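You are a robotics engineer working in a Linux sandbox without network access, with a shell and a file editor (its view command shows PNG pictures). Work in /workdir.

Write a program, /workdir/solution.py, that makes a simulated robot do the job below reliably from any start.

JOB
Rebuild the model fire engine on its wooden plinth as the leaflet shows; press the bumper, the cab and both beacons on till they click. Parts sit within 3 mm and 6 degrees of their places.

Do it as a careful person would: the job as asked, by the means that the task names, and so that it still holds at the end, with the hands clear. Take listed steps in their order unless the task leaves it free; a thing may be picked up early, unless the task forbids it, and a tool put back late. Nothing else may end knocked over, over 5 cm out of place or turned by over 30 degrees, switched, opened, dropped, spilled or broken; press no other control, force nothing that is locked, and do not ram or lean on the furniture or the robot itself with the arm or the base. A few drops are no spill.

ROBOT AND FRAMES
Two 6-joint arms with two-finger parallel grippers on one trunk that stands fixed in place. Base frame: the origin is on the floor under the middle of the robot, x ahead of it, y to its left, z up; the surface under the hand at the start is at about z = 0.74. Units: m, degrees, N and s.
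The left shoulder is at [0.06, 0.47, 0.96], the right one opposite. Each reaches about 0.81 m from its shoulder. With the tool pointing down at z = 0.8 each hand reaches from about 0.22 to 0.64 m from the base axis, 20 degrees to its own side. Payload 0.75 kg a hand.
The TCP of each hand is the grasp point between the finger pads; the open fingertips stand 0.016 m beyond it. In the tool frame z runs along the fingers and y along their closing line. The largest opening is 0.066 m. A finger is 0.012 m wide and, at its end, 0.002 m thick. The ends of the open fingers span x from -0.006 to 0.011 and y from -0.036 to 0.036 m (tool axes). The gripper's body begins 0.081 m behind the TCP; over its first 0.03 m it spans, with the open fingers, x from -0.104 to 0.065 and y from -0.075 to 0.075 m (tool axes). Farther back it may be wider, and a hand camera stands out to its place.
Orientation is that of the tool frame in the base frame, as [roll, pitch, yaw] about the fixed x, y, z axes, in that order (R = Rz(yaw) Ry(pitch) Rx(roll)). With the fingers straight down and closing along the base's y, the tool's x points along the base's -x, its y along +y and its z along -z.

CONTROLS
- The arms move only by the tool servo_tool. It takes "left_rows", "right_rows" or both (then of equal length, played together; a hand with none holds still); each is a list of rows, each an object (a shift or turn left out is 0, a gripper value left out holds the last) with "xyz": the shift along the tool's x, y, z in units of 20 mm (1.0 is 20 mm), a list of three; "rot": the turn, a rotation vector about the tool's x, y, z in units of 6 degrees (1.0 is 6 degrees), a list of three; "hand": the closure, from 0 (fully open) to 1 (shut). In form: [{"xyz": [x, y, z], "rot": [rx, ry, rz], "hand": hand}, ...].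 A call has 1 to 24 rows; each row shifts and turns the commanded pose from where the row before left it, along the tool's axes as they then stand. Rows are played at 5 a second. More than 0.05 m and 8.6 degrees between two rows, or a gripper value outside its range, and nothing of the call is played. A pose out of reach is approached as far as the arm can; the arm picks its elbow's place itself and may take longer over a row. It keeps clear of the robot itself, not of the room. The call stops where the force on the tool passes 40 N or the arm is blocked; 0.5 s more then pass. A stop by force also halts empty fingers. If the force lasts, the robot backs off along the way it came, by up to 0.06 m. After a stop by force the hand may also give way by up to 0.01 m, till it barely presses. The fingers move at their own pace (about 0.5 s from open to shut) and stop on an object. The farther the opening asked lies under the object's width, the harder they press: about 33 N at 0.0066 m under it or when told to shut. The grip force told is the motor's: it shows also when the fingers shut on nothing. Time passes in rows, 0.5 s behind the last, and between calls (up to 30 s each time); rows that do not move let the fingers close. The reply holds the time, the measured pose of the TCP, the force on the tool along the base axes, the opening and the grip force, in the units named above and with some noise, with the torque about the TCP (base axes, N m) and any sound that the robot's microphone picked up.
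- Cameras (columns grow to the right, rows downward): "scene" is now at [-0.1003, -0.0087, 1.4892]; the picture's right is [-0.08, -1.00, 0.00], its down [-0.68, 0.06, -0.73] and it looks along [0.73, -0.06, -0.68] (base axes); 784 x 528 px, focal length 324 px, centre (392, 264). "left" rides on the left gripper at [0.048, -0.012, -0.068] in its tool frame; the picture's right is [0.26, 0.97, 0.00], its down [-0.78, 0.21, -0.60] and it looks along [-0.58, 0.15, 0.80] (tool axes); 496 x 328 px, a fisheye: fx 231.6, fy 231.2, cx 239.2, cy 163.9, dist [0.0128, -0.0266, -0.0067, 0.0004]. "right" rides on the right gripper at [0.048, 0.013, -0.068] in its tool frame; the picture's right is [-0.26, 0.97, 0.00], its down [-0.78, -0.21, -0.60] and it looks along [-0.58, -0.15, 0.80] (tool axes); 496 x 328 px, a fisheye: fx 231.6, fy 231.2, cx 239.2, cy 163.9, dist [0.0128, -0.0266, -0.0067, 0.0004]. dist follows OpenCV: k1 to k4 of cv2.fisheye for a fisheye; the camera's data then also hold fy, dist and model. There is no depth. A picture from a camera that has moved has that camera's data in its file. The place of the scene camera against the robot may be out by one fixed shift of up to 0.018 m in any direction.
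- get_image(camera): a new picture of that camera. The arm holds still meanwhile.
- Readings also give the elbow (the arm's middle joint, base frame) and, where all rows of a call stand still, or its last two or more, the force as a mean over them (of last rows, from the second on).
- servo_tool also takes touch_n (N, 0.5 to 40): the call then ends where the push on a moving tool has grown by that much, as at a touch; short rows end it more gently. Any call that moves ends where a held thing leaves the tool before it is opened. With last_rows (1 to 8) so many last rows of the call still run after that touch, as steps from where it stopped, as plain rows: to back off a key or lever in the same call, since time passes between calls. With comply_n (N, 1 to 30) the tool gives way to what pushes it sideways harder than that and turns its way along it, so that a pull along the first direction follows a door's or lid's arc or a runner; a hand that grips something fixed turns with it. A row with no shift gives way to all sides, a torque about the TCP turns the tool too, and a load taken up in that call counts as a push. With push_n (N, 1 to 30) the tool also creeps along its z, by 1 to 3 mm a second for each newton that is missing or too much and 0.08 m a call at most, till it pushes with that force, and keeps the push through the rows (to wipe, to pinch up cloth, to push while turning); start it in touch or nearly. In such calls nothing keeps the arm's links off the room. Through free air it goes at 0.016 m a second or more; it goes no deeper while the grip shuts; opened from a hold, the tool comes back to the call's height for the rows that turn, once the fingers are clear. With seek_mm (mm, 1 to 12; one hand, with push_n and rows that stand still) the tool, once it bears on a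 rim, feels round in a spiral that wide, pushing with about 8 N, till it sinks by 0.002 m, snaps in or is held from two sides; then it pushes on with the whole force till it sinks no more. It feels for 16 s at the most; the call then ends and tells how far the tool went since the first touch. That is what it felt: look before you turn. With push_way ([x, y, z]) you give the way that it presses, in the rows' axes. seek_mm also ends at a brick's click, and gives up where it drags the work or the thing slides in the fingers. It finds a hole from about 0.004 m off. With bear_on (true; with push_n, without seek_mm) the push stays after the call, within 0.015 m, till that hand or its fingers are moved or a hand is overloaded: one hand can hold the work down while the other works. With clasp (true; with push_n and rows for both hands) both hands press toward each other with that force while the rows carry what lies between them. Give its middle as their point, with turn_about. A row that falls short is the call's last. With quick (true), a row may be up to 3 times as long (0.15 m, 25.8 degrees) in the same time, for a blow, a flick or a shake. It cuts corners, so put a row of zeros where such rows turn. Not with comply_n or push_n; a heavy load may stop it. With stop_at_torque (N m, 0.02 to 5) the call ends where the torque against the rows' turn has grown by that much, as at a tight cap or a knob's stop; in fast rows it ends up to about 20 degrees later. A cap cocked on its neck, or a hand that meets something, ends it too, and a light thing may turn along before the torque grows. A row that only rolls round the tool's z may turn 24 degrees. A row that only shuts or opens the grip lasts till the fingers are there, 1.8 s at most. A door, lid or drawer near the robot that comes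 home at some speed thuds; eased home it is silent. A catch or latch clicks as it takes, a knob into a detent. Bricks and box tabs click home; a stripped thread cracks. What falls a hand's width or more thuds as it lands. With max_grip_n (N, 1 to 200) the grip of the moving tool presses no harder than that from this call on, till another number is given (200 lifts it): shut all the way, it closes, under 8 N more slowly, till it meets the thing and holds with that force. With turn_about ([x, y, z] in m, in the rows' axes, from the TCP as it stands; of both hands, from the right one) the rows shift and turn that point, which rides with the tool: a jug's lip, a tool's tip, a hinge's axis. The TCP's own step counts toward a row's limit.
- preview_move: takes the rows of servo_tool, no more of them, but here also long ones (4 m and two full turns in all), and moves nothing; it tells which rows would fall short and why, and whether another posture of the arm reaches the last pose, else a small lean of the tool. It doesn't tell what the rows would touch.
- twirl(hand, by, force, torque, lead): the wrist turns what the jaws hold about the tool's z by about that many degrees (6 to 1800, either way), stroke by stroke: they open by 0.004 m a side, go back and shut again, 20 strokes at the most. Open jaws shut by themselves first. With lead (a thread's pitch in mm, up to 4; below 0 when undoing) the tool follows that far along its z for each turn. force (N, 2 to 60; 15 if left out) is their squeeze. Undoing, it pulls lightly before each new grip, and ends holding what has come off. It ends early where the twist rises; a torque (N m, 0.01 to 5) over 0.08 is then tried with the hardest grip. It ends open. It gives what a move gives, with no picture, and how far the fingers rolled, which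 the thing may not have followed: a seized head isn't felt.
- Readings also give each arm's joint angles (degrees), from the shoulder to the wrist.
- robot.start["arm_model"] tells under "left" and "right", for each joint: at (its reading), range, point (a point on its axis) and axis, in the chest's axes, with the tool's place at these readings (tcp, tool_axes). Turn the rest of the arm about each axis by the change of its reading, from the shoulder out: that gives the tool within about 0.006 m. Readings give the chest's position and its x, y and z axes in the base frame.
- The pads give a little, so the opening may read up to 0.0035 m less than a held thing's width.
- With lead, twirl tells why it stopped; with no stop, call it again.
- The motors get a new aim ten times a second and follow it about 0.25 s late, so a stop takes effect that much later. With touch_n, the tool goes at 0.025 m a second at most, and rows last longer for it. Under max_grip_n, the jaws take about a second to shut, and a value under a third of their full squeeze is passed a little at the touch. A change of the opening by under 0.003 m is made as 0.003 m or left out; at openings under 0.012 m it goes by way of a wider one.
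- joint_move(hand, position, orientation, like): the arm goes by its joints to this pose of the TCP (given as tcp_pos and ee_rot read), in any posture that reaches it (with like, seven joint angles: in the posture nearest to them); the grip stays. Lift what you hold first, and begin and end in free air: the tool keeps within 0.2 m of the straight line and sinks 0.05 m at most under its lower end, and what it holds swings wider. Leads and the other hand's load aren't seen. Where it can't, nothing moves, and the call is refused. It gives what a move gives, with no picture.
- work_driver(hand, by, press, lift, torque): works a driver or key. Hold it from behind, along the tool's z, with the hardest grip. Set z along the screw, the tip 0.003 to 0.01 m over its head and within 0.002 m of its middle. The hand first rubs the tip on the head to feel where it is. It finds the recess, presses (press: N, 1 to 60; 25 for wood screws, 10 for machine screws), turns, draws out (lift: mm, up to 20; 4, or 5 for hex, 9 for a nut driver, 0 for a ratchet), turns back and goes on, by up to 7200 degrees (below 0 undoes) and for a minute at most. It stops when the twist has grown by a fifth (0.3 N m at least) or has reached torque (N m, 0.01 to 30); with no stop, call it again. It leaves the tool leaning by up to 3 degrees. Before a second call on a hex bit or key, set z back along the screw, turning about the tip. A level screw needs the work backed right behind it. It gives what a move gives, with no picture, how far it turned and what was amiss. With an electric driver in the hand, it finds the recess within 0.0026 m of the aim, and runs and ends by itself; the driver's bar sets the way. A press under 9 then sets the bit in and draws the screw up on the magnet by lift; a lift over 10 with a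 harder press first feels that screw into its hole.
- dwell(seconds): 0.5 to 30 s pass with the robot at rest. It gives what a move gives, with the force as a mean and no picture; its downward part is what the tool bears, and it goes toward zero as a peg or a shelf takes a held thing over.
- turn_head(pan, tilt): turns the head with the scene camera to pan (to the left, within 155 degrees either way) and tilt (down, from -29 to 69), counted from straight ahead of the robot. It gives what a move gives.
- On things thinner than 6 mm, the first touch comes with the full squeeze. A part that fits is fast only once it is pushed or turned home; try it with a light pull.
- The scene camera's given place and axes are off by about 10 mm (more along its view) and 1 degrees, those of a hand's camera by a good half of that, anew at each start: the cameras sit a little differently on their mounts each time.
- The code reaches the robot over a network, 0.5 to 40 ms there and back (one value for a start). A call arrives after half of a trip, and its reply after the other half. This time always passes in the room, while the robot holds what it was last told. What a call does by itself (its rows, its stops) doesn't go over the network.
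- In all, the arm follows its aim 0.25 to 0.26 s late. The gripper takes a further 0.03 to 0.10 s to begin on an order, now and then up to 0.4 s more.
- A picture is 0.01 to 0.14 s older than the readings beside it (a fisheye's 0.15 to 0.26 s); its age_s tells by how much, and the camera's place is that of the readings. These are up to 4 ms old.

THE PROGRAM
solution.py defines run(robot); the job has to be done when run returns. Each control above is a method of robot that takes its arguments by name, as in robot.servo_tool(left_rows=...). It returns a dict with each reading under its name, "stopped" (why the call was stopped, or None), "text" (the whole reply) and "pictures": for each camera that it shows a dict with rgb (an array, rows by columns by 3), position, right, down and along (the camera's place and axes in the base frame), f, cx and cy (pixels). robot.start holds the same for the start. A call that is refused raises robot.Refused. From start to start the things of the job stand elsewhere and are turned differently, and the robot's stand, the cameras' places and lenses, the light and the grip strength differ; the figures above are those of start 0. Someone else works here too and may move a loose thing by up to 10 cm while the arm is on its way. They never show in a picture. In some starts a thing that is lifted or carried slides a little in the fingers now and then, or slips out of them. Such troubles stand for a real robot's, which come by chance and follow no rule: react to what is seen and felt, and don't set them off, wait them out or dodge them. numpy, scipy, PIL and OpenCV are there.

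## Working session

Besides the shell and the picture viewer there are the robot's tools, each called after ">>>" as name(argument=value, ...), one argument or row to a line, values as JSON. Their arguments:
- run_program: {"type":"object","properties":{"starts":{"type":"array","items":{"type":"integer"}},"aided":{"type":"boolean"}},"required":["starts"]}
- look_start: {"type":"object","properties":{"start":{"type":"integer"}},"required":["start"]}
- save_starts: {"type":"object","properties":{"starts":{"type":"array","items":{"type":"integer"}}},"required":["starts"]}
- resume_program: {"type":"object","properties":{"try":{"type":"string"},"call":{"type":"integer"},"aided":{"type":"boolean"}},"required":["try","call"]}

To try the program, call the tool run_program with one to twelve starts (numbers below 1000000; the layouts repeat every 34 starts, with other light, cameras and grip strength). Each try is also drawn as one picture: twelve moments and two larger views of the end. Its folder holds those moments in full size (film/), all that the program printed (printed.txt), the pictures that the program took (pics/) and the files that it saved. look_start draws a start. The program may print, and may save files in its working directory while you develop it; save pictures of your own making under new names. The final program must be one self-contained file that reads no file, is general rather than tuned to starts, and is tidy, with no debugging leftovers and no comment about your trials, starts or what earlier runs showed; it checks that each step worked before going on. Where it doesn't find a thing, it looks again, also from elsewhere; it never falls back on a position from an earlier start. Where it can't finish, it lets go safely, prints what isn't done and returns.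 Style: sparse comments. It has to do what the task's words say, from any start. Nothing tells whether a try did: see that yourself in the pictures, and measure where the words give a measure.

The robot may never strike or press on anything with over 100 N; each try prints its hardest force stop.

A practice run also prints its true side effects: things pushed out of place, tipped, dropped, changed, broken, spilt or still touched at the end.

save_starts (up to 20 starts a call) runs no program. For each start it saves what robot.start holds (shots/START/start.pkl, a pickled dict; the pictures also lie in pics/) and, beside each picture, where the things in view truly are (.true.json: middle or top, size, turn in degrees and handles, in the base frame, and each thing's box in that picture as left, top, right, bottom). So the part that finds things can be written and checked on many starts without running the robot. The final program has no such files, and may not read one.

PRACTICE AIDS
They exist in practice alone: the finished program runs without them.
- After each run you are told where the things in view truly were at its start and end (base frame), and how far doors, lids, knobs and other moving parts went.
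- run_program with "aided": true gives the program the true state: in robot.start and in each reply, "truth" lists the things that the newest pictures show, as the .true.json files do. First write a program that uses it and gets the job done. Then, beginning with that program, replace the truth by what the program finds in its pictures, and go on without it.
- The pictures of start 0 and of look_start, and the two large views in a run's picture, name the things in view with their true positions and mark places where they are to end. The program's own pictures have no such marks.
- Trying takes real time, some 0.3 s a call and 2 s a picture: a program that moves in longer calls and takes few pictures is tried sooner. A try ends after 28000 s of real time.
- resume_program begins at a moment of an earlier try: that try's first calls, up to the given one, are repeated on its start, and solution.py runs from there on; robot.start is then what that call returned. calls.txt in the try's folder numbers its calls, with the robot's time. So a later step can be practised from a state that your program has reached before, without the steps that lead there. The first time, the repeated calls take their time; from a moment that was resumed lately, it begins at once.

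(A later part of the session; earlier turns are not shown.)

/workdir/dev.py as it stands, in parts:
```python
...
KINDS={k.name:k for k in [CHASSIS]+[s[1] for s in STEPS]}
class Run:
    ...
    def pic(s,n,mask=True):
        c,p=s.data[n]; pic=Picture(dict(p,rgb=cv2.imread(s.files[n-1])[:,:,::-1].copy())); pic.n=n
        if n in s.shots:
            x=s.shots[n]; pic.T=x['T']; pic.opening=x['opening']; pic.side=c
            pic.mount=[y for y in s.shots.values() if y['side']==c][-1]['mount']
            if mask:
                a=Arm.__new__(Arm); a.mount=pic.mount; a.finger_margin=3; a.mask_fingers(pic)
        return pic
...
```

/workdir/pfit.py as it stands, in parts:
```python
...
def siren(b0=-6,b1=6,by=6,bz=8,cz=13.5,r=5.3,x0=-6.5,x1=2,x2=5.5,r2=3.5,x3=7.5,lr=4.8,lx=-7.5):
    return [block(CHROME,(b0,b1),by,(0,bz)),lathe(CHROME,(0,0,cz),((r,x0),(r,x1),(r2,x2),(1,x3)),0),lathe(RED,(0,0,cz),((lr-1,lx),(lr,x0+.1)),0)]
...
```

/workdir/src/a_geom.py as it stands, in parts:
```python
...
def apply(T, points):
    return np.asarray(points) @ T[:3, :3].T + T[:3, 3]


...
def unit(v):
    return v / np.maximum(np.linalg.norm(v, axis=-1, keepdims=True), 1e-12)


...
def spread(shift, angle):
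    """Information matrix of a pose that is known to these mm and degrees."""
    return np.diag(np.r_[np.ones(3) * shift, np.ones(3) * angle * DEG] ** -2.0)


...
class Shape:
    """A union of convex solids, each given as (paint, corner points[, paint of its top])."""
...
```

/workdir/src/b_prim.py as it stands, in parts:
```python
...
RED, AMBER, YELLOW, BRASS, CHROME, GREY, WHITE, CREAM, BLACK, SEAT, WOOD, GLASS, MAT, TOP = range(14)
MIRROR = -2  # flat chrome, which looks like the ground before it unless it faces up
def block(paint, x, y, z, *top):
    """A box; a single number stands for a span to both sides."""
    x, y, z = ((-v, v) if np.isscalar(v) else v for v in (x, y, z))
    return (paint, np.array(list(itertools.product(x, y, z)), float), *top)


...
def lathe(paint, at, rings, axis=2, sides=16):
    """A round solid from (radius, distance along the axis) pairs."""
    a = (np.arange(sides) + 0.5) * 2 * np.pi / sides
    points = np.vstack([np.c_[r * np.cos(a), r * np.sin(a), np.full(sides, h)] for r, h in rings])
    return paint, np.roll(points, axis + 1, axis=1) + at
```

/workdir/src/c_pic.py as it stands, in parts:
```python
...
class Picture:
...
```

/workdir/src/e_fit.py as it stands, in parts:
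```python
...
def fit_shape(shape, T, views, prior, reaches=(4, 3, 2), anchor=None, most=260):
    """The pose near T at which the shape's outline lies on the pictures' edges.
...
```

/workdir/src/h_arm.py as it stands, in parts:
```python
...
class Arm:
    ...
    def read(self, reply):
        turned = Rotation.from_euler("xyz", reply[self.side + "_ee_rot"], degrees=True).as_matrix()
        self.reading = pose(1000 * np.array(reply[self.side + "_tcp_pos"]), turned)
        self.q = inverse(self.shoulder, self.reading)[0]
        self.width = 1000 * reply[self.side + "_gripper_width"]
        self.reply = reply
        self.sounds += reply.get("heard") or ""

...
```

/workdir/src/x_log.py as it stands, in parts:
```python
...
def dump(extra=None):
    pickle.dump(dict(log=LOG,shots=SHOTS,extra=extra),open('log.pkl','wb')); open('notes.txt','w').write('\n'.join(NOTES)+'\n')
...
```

```bash
cd /workdir && cat > /tmp/s3.py <<'EOF'
from dev import *
import re
from scipy.optimize import minimize
sets=[]
for f in sorted(glob.glob('runs/02[123]*/notes.txt')):
    txt=open(f).read()
    if 'PLAN siren' not in txt: continue
    m=list(re.finditer(r'locate (\d+) .*TRUTH \[([^\]]*)\] yaw (\S+)',txt[txt.index('PLAN siren'):]))[1]
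    r=Run(f.split('/')[1]); n=int(m[1]); T=[T for k,T in r.shots[n]['things'] if k=='siren'][0]
    if T[2,2]<.99: continue
    true=apply(T,KINDS['siren'].shape.middle)+[float(v) for v in m[2].split()]
    c=apply(T,[0,0,10]); ns=[]
    for k,x in r.shots.items():
        d=c-x['T'][:3,3]
        Ts=[A for kk,A in x['things'] if kk=='siren']
        if k<=n and not x['load'] and np.linalg.norm(d)<190 and unit(d)@x['T'][:3,2]>.8 and (not Ts or np.linalg.norm(Ts[0][:3,3]-T[:3,3])<3): ns.append(k)
    pics=[r.pic(k) for k in ns[-4:]]
    sets.append((f[5:-10],T,true,pics)); print(f[5:-10],ns[-4:],T[2,3].round(1))
pickle.dump([(a,T,t,[vars(p) for p in ps]) for a,T,t,ps in sets],open('/tmp/siren.pkl','wb'))
EOF
./py /tmp/s3.py; ls -la /tmp/siren.pkl; sed -n '/^class Shape/,/^def /p' src/a_geom.py | head -130
```

```text
021_start109 [31, 51, 52] -7.9
021_start111 [33, 35, 51, 52] -7.9
021_start114 [50, 51, 55, 56] -0.1
021_start116 [59, 60, 64, 65] 0.0
022_start102 [34, 38, 55, 56] 0.1
022_start107 [62, 63, 74, 75] 0.1
022_start117 [42, 48, 58, 59] 0.0
022_start119 [30, 39, 47, 48] 0.1
022_start121 [29, 31, 52, 53] -7.9
022_start122 [42, 43, 47, 48] 0.1
023_start123 [37, 42, 57, 58] -8.0
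023_start124 [47, 48, 49, 50] 0.0
023_start125 [48, 49, 53, 54] 0.1
023_start126 [35, 36, 56, 57] 0.0
023_start128 [34, 42, 49, 50] 0.0
-rw-r--r-- 1 agent agent 260515803 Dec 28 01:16 /tmp/siren.pkl
class Shape:
    """A union of convex solids, each given as (paint, corner points[, paint of its top])."""

    def __init__(self, solids, step=1.0):
        self.solids = solids
        self.planes, self.paints, edges = [], [], []
        for number, (paint, points, *top) in enumerate(solids):
            hull = ConvexHull(points)
            eq = hull.equations
            same = (np.abs(eq[:, None] - eq[None]).max(2) < 1e-5).argmax(1)
            planes = eq[np.unique(same)]
            self.planes.append(planes)
            self.paints.append(np.where(planes[:, 2] > 0.7, top[0] if top else paint, paint))
            for i, j in itertools.product(range(len(eq)), range(3)):
                k = hull.neighbors[i, j]
                if i < k and same[i] != same[k]:
                    a, b = np.delete(hull.simplices[i], j)
                    edges.append((number, a, b, eq[i, :3], eq[k, :3]))
        self.low = np.array([s[1].min(0) for s in solids])
        self.high = np.array([s[1].max(0) for s in solids])
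        corners = np.vstack([s[1] for s in solids])
        self.corners = corners[ConvexHull(corners).vertices]
        self.middle = (self.low.min(0) + self.high.max(0)) / 2
        self.size = self.high.max(0) - self.low.min(0)
        self.radius = np.linalg.norm(self.corners - self.middle, axis=1).max()
        self.sample_edges(edges, step)
        sharp = self.edges[(self.edges[:, 6:9] * self.edges[:, 9:12]).sum(1) < 0.6, :3]
        self.probes = np.vstack([corners, sharp[::2]])
        self.aspects = {}

    def sample_edges(self, edges, step):
        rows = []
        for number, a, b, n1, n2 in edges:
            p, q = self.solids[number][1][[a, b]]
            length = np.linalg.norm(q - p)
            count = int(np.ceil(length / step - 0.2))
            rows += [np.r_[p + (q - p) * t, (q - p) / length, n1, n2, length / count, number, a, b, t]
                     for t in (np.arange(count) + 0.5) / max(count, 1)]
        rows = np.array(rows)
        p, n1, n2 = rows[:, :3], rows[:, 6:9], rows[:, 9:12]
        own = np.array([s[0] for s in self.solids])[rows[:, 13].astype(int)]
        keep = self.paint_at(p + 0.02 * (n1 + n2)) == -1
        first, second = self.paint_at(p + 0.02 * (n1 - n2)), self.paint_at(p + 0.02 * (n2 - n1))
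        keep &= (first != own) & (second != own)
        self.edges = rows[keep]

    def paint_at(self, points):
        paint = np.full(len(points), -1)
        for solid, planes, low, high in zip(self.solids, self.planes, self.low, self.high):
            i = np.flatnonzero(((points > low) & (points < high)).all(1))
            paint[i[(points[i] @ planes[:, :3].T + planes[:, 3] < 0).all(1)]] = solid[0]
        return paint

    def distance(self, points, within):
        """How far the points lie outside the shape, told up to 'within'."""
        best = np.full(len(points), float(within))
        near = np.flatnonzero((np.abs(points - self.middle) < self.size / 2 + within).all(1))
        for planes, low, high in zip(self.planes, self.low, self.high) if len(near) else ():
            p = points[near]
            box = np.maximum(low - p, p - high)
            i = np.flatnonzero(box.max(1) < within)
            if len(i):
                gap = (p[i] @ planes[:, :3].T + planes[:, 3]).max(1)
                gap = np.where(gap > 0, np.maximum(gap, np.linalg.norm(np.maximum(box[i], 0), axis=1)), gap)
                best[near[i]] = np.minimum(best[near[i]], gap)
        return best

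    def cast(self, eye, rays, up=UP):
        """Depth, paint and normal where unit rays from the eye first meet the shape."""
        depth, paint, normal = np.full(len(rays), np.inf), np.full(len(rays), -1), np.zeros((len(rays), 3))
        to = (self.low + self.high) / 2 - eye
        slack = (to ** 2).sum(1) - ((self.high - self.low) ** 2).sum(1) / 4
        near = (rays @ to.T >= np.sqrt(np.maximum(slack, 0))) | (slack < 0)
        for k in np.flatnonzero(near.any(0)):
            i, planes = np.flatnonzero(near[:, k]), self.planes[k]
            slope = rays[i] @ planes[:, :3].T + 1e-12
            t = -(planes[:, :3] @ eye + planes[:, 3]) / slope
            entry = np.where(slope < 0, t, -np.inf)
            face, first = entry.argmax(1), entry.max(1)
            hit = (first > 0) & (first < np.where(slope > 0, t, np.inf).min(1)) & (first < depth[i])
            i, face = i[hit], face[hit]
            depth[i], paint[i], normal[i] = first[hit], self.paints[k][face], planes[face, :3]
        return depth, np.where((paint == MIRROR) & (normal @ up > 0.7), CHROME, paint), normal

    def hides(self, eye, points):
        d = points - eye
        length = np.linalg.norm(d, axis=1)
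        return self.cast(eye, d / length[:, None])[0] < length - 0.3

    def aspect(self, T, eye, count):
        """Even samples of the surface that shows from about there: points, paints, the area of each."""
        key = (*np.rint(4 * unit((eye - T[:3, 3]) @ T[:3, :3] - self.middle)), *np.rint(T[2, :3]), count)
        if key not in self.aspects:
            toward = unit(np.array(key[:3]))
            long = np.eye(3)[np.argmax(self.size * np.sqrt(1.001 - toward ** 2))]
            axes = unit(np.array([np.cross(toward, long), np.cross(np.cross(toward, long), toward)]))
            eye = self.middle + toward * 8 * self.radius
            half = 1.1 * np.abs((self.corners - self.middle) @ axes.T).max(0)
            n = np.arange(int(1.5 * count))
            spots = np.c_[n * 0.618034 % 1, (n + 0.5) / len(n)] * 2 - 1
            rays = unit(self.middle + spots * half @ axes - eye)
            depth, paint, _ = self.cast(eye, rays, T[2, :3])
            hit = paint >= 0
            self.aspects[key] = eye + rays[hit] * depth[hit, None], paint[hit], 4 * half.prod() / len(n)
        return self.aspects[key]

    def outline(self, eye, most):
        """The edge samples that show from the eye, and whether each lies on a contour."""
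        e = self.edges
        sight = unit(eye - e[:, :3])
        a, b = (sight * e[:, 6:9]).sum(1), (sight * e[:, 9:12]).sum(1)
        contour = a * b < 0
        crease = ((e[:, 6:9] * e[:, 9:12]).sum(1) < 0.6) & (np.minimum(a, b) > 0)
        i = np.flatnonzero(contour | crease)
        i = i[thinned(len(i), 2 * most)]
        i = i[~self.hides(eye, e[i, :3] + 0.05 * (e[i, 6:9] + e[i, 9:12]))]
        return e[i], contour[i]
```

```bash
cd /workdir && cat > /tmp/s4.py <<'EOF'
from dev import *
sets=[]
for a,T,t,ps in pickle.load(open('/tmp/siren.pkl','rb')):
    pics=[]
    for p in ps: q=Picture.__new__(Picture); vars(q).update(p); pics.append(q)
    sets.append((a,T,t,pics))
names='gx gr gx2 gr2 bx br mx t1x t1r tx tr az b0 b1 bw bh'.split()
p0=np.array([-7.5,4,-6,5,-6.1,5.8,0,6.1,3.3,7.6,1,13.3,-5.2,6.4,5.8,7.3])
def shape(p):
    gx,gr,gx2,gr2,bx,br,mx,t1x,t1r,tx,tr,az,b0,b1,bw,bh=p
    return Shape([block(MIRROR,(b0,b1),bw,(0,bh)),lathe(RED,(0,0,az),((gr,gx),(gr2,bx+.1)),0),lathe(CHROME,(0,0,az),((br,bx),(br,mx),(t1r,t1x),(max(tr,.2),tx)),0)],.6)
Ts=[s[1] for s in sets]
def score(p,keep=False):
    sh=shape(p); out=[]
    for i,(a,T,t,pics) in enumerate(sets):
        A,_,s=fit_shape(sh,Ts[i],[(q,np.eye(4),[]) for q in pics],spread(np.array([2,2,.1]),np.array([.1,.1,4])),(2,2) if keep else (2,))
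        out.append(s)
        if keep: Ts[i]=A
    return np.mean(out)
p=p0.copy(); best=score(p,True); t0=time.time(); print(best)
for rnd in range(4):
    for j in range(len(p)):
        if names[j] in('gx2','bx'): continue
        for sg in (1,-1):
            moved=False
            while True:
                q=p.copy(); q[j]+=sg*(.4 if rnd<2 else .2)*(3 if names[j]=='mx' else 1); s=score(q)
                if s>best+.0005: p,best,moved=q,s,True
                else: break
            if moved: break
    best=score(p,True); print(round(best,3),dict(zip(names,p.round(1).tolist())),int(time.time()-t0))
    e=np.array([(t-A[:3,3])@A[:3,:3] for A,(a,T,t,_) in zip(Ts,sets)]); print('  truth centre in model',e.mean(0),e.std(0))
EOF
./py /tmp/s4.py
```

```text
0.598603822325241
0.608 {'gx': -7.5, 'gr': 4.0, 'gx2': -6.0, 'gr2': 5.0, 'bx': -6.1, 'br': 5.8, 'mx': -1.2, 't1x': 6.1, 't1r': 3.3, 'tx': 8.0, 'tr': 0.6, 'az': 13.3, 'b0': -5.2, 'b1': 6.4, 'bw': 5.8, 'bh': 6.9} 5
  truth centre in model [ 0.86 -0.06 10.19] [0.72 0.59 0.04]
0.61 {'gx': -7.5, 'gr': 4.0, 'gx2': -6.0, 'gr2': 5.0, 'bx': -6.1, 'br': 5.8, 'mx': -1.2, 't1x': 6.5, 't1r': 3.3, 'tx': 8.0, 'tr': 0.6, 'az': 13.3, 'b0': -5.2, 'b1': 6.4, 'bw': 5.8, 'bh': 6.9} 8
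  truth centre in model [ 0.88 -0.06 10.19] [0.72 0.59 0.04]
0.617 {'gx': -7.7, 'gr': 4.0, 'gx2': -6.0, 'gr2': 5.0, 'bx': -6.1, 'br': 5.6, 'mx': -0.6, 't1x': 6.3, 't1r': 3.3, 'tx': 8.0, 'tr': 0.6, 'az': 13.3, 'b0': -5.2, 'b1': 6.4, 'bw': 5.8, 'bh': 6.7} 14
  truth centre in model [ 0.84 -0.09 10.19] [0.69 0.6  0.04]
0.618 {'gx': -7.7, 'gr': 3.8, 'gx2': -6.0, 'gr2': 5.0, 'bx': -6.1, 'br': 5.6, 'mx': -0.6, 't1x': 6.3, 't1r': 3.3, 'tx': 8.0, 'tr': 0.6, 'az': 13.3, 'b0': -5.2, 'b1': 6.4, 'bw': 5.8, 'bh': 6.7} 19
  truth centre in model [ 0.87 -0.1  10.19] [0.66 0.6  0.04]
```

```bash
cd /workdir && grep -h "TROUBLE" runs/0[12]*/notes.txt | sed 's/^\[[0-9]*\] //' | sed 's/TROUBLE .* the \(bumper\|panel\|headlight panel\|siren\|bell\|interior\|cab\|beacon\|left beacon\|right beacon\|cover\|engine cover\|cradle\|ladder\|locker\|turret\|main boom\|basket boom\|basket\)/X/' | sort | uniq -c | sort -rn | head -20; grep -l "slipped out" runs/0[012]*/notes.txt | wc -l; grep -B6 -A3 "slipped out" runs/0[12]*/notes.txt | cut -c6-190 | grep -v follow | head -70; cat src/f_find.py
```

```text
     24 X
     15 X is nowhere to be seen
     12 X missed
     12 X isn't where it was
     11 X has fallen off
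      9 X is out of reach
      9 X doesn't sit
      6 X doesn't find its pins
      5 X slipped out
      2 X sits badly in the hand
      1 X lies otherwise than thought
      1 TROUBLE interior things have been moved
      1 TROUBLE headlight panel things have been moved
4
017_start10/notes.txt-[2104]    likeness 1.48
017_start10/notes.txt-[2109]    locate 200 -0.01 -0.02 -0.00 -0.00 -0.00 0.03 share 0.73 TRUTH [0.9 1.  0.3] yaw 0 tilt 0/0
017_start10/notes.txt-[2115]    gripped 13.299999999999999 21.6
017_start10/notes.txt-[2117]    held 201 0.00 -0.12 -0.01 -0.11 -0.00 -0.09 0.77
017_start10/notes.txt-[2118]    astray 0.48 -0.20 -0.62 -0.04 0.19 -0.32 [ 0.46 -0.1  -0.55]
017_start10/notes.txt-[2119]    >> servo_tool stopped in row 5 (right hand): the held thing left the tool; the commanded pose is now the measured one []
017_start10/notes.txt:[2120] TROUBLE basket boom the basket boom slipped out
017_start10/notes.txt-[2121] CKPT basket boom
017_start10/notes.txt-[2121] find 0 0 of 1 []
017_start10/notes.txt-[2124]    looked at [-58.  20.   5.]

019_start72/notes.txt-[234]    gripped 2.2 29.1
019_start72/notes.txt-[236]    held 61 1.31 -0.07 -0.26 0.33 3.59 0.86 0.78
019_start72/notes.txt-[239]    in hand 62 0.05 -0.02 -0.02 0.03 0.05 0.04 width 2.2 TRUTH [-0.1 -0.2  1.1] yaw 0 tilt 1/3
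019_start72/notes.txt-[239]    astray -0.28 -0.16 3.14 0.55 3.53 1.10 [-2.04  0.05  3.35]
019_start72/notes.txt-[240]    >> servo_tool stopped in row 4 (right hand): the held thing left the tool; the commanded pose is now the measured one []
019_start72/notes.txt:[241] TROUBLE bumper the bumper slipped out
019_start72/notes.txt-[242] CKPT bumper
019_start72/notes.txt-[242] find 0 0 of 1 []
019_start72/notes.txt-[247]    looked at [176. -76.  -3.]

020_start73/notes.txt-[503]    locate 84 -0.00 0.03 0.00 -0.00 0.00 -0.02 share 0.77 TRUTH [-1.1 -0.3 -0.1] yaw 136 tilt 0/0
020_start73/notes.txt-[507]    settle False 3 [ 1.67 -2.21  5.55] -> [ 1.51 -1.05 -0.7 ] [ 0.   -0.18 -0.02] trim [ 0.26 -0.02  0.32 -0.07 -0.04  0.26]
020_start73/notes.txt-[517]    gripped 12.200000000000001 22.9
020_start73/notes.txt-[519]    held 85 -0.00 -0.01 0.00 0.00 -0.00 -0.00 0.17
020_start73/notes.txt-[520]    astray 1.61 0.01 1.80 -0.19 0.10 0.07 [ 1.6  -0.01  1.8 ]
020_start73/notes.txt-[521]    >> servo_tool stopped in row 10 (left hand): the held thing left the tool; the commanded pose is now the measured one []
020_start73/notes.txt:[522] TROUBLE bell the bell slipped out
020_start73/notes.txt-[523] CKPT bell
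020_start73/notes.txt-[523] find 0 0 of 1 []
020_start73/notes.txt-[526]    looked at [ 78. 280.   5.]

020_start73/notes.txt-[780]    locate 120 -0.12 -0.01 -0.00 -0.01 0.00 0.04 share 0.69 TRUTH [0.8 0.2 0. ] yaw -0 tilt 0/0
020_start73/notes.txt-[780]    likeness 1.55
020_start73/notes.txt-[786]    locate 121 -0.01 0.04 -0.01 -0.02 0.01 0.00 share 0.67 TRUTH [0.8 0.1 0.1] yaw -0 tilt 0/0
020_start73/notes.txt-[796]    gripped 57.5 22.6
020_start73/notes.txt-[798]    held 122 -0.20 -0.16 0.01 -0.01 0.08 -0.24 0.56
020_start73/notes.txt-[799]    >> servo_tool stopped in row 4 (right hand): the held thing left the tool; the commanded pose is now the measured one []
020_start73/notes.txt:[800] TROUBLE cab the cab slipped out
020_start73/notes.txt-[801] CKPT cab
020_start73/notes.txt-[801] find 0 0 of 1 []
020_start73/notes.txt-[804]    looked at [-136.   36.    5.]

022_start122/notes.txt-[374]    locate 59 -0.01 -0.08 -0.02 -0.00 -0.01 -0.09 share 0.74 TRUTH [ 0.1 -0.7  0.5] yaw -0 tilt 0/0
022_start122/notes.txt-[374]    likeness 1.59
022_start122/notes.txt-[381]    locate 60 -0.02 -0.08 0.01 -0.01 -0.01 -0.08 share 0.73 TRUTH [ 0.1 -0.6  0.5] yaw -0 tilt 0/0
022_start122/notes.txt-[391]    gripped 42.0 27.0
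022_start122/notes.txt-[393]    held 61 -0.63 0.26 0.12 0.17 0.04 -0.26 0.62
022_start122/notes.txt-[394]    >> servo_tool stopped in row 4 (left hand): the held thing left the tool; the commanded pose is now the measured one []
022_start122/notes.txt:[395] TROUBLE interior the interior slipped out
022_start122/notes.txt-[396] CKPT interior
022_start122/notes.txt-[399] find 1 missing [] [('interior', ([-62., 258.,  17.]), (1.53), (0.56))]
022_start122/notes.txt-[402] find 2 missing [] [('interior', ([-62., 258.,  17.]), (1.55), (0.88))]


# Telling the parts from the table

# How each paint looks beside the mat, in shade and in light: log red / green, log blue / green, log brightness.
LOOKS = {
    RED: [(1.3, 0.0, -0.75, 0.5, 0.1, 0.35), (2.0, 0.08, -0.45, 0.45, 0.1, 0.3)],
    AMBER: [(0.95, -1.0, -0.2, 0.3, 0.45, 0.25), (0.82, -0.7, 0.3, 0.2, 0.3, 0.25)],
    YELLOW: [(0.55, -0.9, -0.3, 0.2, 0.35, 0.3), (0.52, -0.55, 0.35, 0.15, 0.25, 0.3)],
    BRASS: [(0.1, -0.7, -0.65, 0.18, 0.35, 0.35), (0.47, -0.5, 0.05, 0.12, 0.3, 0.35)],
    CHROME: [(0.1, 0.02, -0.3, 0.15, 0.04, 0.3), (0.34, 0.09, 0.45, 0.04, 0.035, 0.35)],
    GREY: [(0.3, 0.06, -0.05, 0.07, 0.03, 0.3), (0.35, 0.1, 0.75, 0.025, 0.02, 0.2)],
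    WHITE: [(0.28, 0.03, 0.05, 0.08, 0.03, 0.3), (0.37, 0.08, 0.92, 0.025, 0.02, 0.12)],
    CREAM: [(0.39, 0.0, 0.35, 0.07, 0.05, 0.3), (0.42, -0.05, 0.82, 0.03, 0.035, 0.15)],
    BLACK: [(0.35, 0.07, -0.8, 0.15, 0.06, 0.35), (0.37, 0.12, -0.35, 0.04, 0.04, 0.2)],
    SEAT: [(0.62, -0.18, -0.35, 0.12, 0.08, 0.3), (0.61, -0.14, 0.09, 0.05, 0.05, 0.2)],
    WOOD: [(0.45, -0.1, -0.8, 0.15, 0.12, 0.3), (0.58, 0.0, -0.2, 0.07, 0.04, 0.25)],
    GLASS: [(0.5, 0.0, -0.8, 0.4, 0.15, 0.4), (1.1, 0.0, -0.7, 0.5, 0.15, 0.4)],
    MAT: [(0.0, 0.0, -0.25, 0.035, 0.025, 0.2), (0.01, 0.0, 0.03, 0.04, 0.02, 0.12)],
    TOP: [(0.395, 0.015, 0.55, 0.022, 0.018, 0.2), (0.39, 0.03, 0.8, 0.018, 0.013, 0.1)],
}
FIELD = np.array([[-184.0, -530], [400, 530]])
ANY, CELL = MAT, 2.0


def ground(xy):
    return np.where((np.abs(xy[..., :2]) < BOARD).all(-1), 0.0, TABLE)


def tints(pic):
    log = np.log(blur(pic.rgb, 0.8) + 10)
    return np.stack([log[..., 0] - log[..., 1], log[..., 2] - log[..., 1], log.mean(2)], 2)


def likelihood(paint, colour):
    looks = np.array(LOOKS[paint], np.float32)
    return sum((1 + (((colour - m[:3]) / m[3:]) ** 2).sum(-1) / 6) ** -4.5 / m[3:].prod() for m in looks)


def paint_evidence(pic):
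    """For each pixel, from -1 to 1, how much more it looks like each paint (last: any) than like the bare table."""
    colour = (tints(pic) - pic.mat).astype(np.float32)
    on_board, on_table = pic.on_level(pic.pixels), pic.on_level(pic.pixels, TABLE)
    board = (np.abs(on_board[..., :2]) < BOARD).all(2)
    table = ~board & (np.abs(on_table[..., :2]) > BOARD).any(2) & ((on_table[..., :2] > FIELD[0]) & (on_table[..., :2] < FIELD[1])).all(2)
    board, table = grown(board, -2) & pic.free, grown(table, -2) & pic.free
    inner = grown(table, -2).astype(np.float32)

    def smoothed(image, sigma):
        return blur(image * inner[..., None], sigma) / (blur(inner, sigma)[..., None] + 1e-6)

    evidence = np.zeros((*board.shape, ANY + 1), np.float16)
    for region, paint in ((board, MAT), (table, TOP)):
        c, detail = colour[region], 0.0
        if paint == TOP and len(c) > 2000:
            c = c - np.clip(np.median(c, 0) - LOOKS[TOP][1][:3], -0.04, 0.04)
            detail = smoothed(np.abs(smoothed(colour, 0.6) - smoothed(colour, 3)), 1.2)[region]
            detail = np.linalg.norm(detail / (np.median(detail, 0) + [0.001, 0.001, 0.004]), axis=1, keepdims=True)
            detail = np.clip(3 * (detail - 2.5), 0, 8) * inner[region, None]
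        likely = np.stack([likelihood(p, c) for p in range(ANY)], 1)
        best = likely.max(1, keepdims=True)
        thing = np.tanh((np.log((0.3 * best + 0.3) / likelihood(paint, c)[:, None]) + detail) / 4)
        match = np.c_[np.sqrt(likely / best), np.ones(len(c))]
        evidence[region] = np.where(thing > 0, thing * (0.15 + 0.85 * match), thing)
    return evidence


def evidence_at(pic, points, paints):
    uv = np.rint(pic.project(points)).astype(int)
    u, v = np.clip(uv[..., 0], 0, pic.free.shape[1] - 1), np.clip(uv[..., 1], 0, pic.free.shape[0] - 1)
    return pic.evidence[v, u, paints].astype(np.float32) * pic.free[v, u]


def sharpness(pic, points):
    """How much a picture counts at these points: more the nearer and the steeper."""
    sight = pic.T[:3, 3] - points
    distance = np.linalg.norm(sight, axis=-1)
    return np.minimum(200 / distance, 1.5) ** 2 * np.clip(sight[..., 2] / distance, 0, 1)


def plan_view(pictures):
    """A map of the table: its cells, the evidence of a thing on each, and how well each was seen."""
    xy = np.stack(np.meshgrid(*(np.arange(*FIELD[:, j], CELL) for j in (0, 1)), indexing="ij"), 2)
    cells = np.dstack([xy, ground(xy) + 5])
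    total, seen = np.zeros((2, *xy.shape[:2]))
    for pic in pictures:
        evidence = evidence_at(pic, cells, ANY)
        weight = sharpness(pic, cells) * (evidence != 0)
        total, seen = total + weight * evidence, seen + weight
    return cells, total / (seen + 0.1), seen


def blobs(pictures):
    """The cells of each patch of the table on which something lies."""
    cells, evidence, _ = plan_view(pictures)
    count, labels = cv2.connectedComponents(grown(blur(evidence, 0.7) > 0.2, 1).astype(np.uint8))
    return [cells[labels == k] for k in range(1, count) if np.maximum(evidence[labels == k], 0).sum() * CELL ** 2 > 25]


def best_views(pictures, points, most=4):
    worth = [(sharpness(pic, points) * pic.shows(pic.project(points))).mean() for pic in pictures]
    return [pictures[i] for i in np.argsort(worth)[::-1][:most] if worth[i] > 0.15 * max(worth)]


def search(kind, pictures, centre, reach):
    """Tries every rest, turn and shift of a part near the centre. Gives the peaks, best first, as (score, pose)."""
    shape, level = kind.shape, float(ground(centre))
    cell = CELL if shape.radius < 25 else 2 * CELL
    n = int(reach / cell)
    side = n + int((2 * shape.radius + 10) / cell)
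    steps = np.arange(-side, side + 1) * cell
    flat = np.stack(np.meshgrid(centre[0] + steps, centre[1] + steps, level + 8, indexing="ij"), 3)[:, :, 0]
    paints, views = kind.paints, []
    for pic in pictures:
        maps = np.zeros((ANY, len(steps), len(steps)), np.float32)
        maps[paints] = evidence_at(pic, flat[None], paints[:, None, None]) * sharpness(pic, np.r_[centre, level])
        views.append((pic.T[:3, 3], np.lib.stride_tricks.sliding_window_view(maps, (2 * n + 1,) * 2, (1, 2))))
    peaks = []
    for R in kind.rests:
        fold = len(kind.spins) if abs(R[2, 2]) > 0.9 else 1
        count = int(np.ceil(max(0.7 * shape.radius, 16) / fold))
        tries = []
        for yaw in np.arange(count) * 2 * np.pi / fold / count:
            T = pose([*centre, level + np.abs(R[2]) @ shape.size / 2], rz(yaw) @ R) @ pose(-shape.middle)
            scores = 0
            for eye, windows in views:
                points, paint, area = shape.aspect(T, eye, 80)
                d = apply(T, points) - eye
                xy = eye[:2] - centre + d[:, :2] * ((level + 8 - eye[2]) / np.minimum(d[:, 2:], -1))
                i, j = np.rint(xy / cell + side - n).astype(int).clip(0, 2 * (side - n)).T
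                scores = scores + area * windows[paint, i, j].sum(0)
            shift = (np.array(divmod(scores.argmax(), 2 * n + 1)) - n) * cell
            tries.append((scores.max(), pose([*shift, 0]) @ T))
        near = range(-max(count * fold // 12, 1), max(count * fold // 12, 1) + 1)
        peaks += [t for k, t in enumerate(tries) if t[0] >= max(tries[(k + d) % count][0] for d in near)]
    return sorted(peaks, key=lambda peak: -peak[0])


def colour_score(shape, poses, pictures):
    """For poses that lie close together: the area that looks like the shape, less what doesn't, and the area in sight."""
    score = area = np.zeros(len(poses))
    for pic in pictures:
        points, paints, each = shape.aspect(poses[0], pic.T[:3, 3], 400)
        evidence = evidence_at(pic, np.array([apply(T, points) for T in poses]), paints)
        weight = each * sharpness(pic, apply(poses[0], shape.middle))
        score, area = score + weight * evidence.sum(1), area + weight * (evidence != 0).sum(1)
    return score, area


def red_match(shape, T, pictures):
    """How well the shape's red falls where the pictures are red."""
    rows = []
    for pic in pictures:
        points, paints, _ = shape.aspect(T, pic.T[:3, 3], 400)
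        uv = pic.project(apply(T, points))
        r, g, _ = sample(pic.smooth, uv).T
        weight = pic.shows(uv) * sharpness(pic, apply(T, shape.middle))
        rows.append(np.c_[paints == RED, np.maximum(r - 1.2 * g, 0) / (r + g + 20), weight + 1e-9])
    rows = np.vstack(rows)
    cov = np.cov(rows[:, :2].T, aweights=rows[:, 2]) + np.diag([0.005, 0.0003])
    return cov[0, 1] / np.sqrt(cov[0, 0] * cov[1, 1])


def climb(shape, T, pictures):
    """Shifts and turns a lying shape to where its colours suit best."""
    for step in (4, 2, 1) if shape.radius > 25 else (1,):
        moves = step * np.vstack([np.zeros(6), *(s * np.diag([1, 1, 0, 0, 0, 1 / shape.radius])[[0, 1, 5]] for s in (1, -1))])
        for _ in range(6):
            tries = [nudge(T @ pose(shape.middle), move) @ pose(-shape.middle) for move in moves]
            best = colour_score(shape, tries, pictures)[0].argmax()
            T = tries[best]
            if best == 0:
                break
    return T
```

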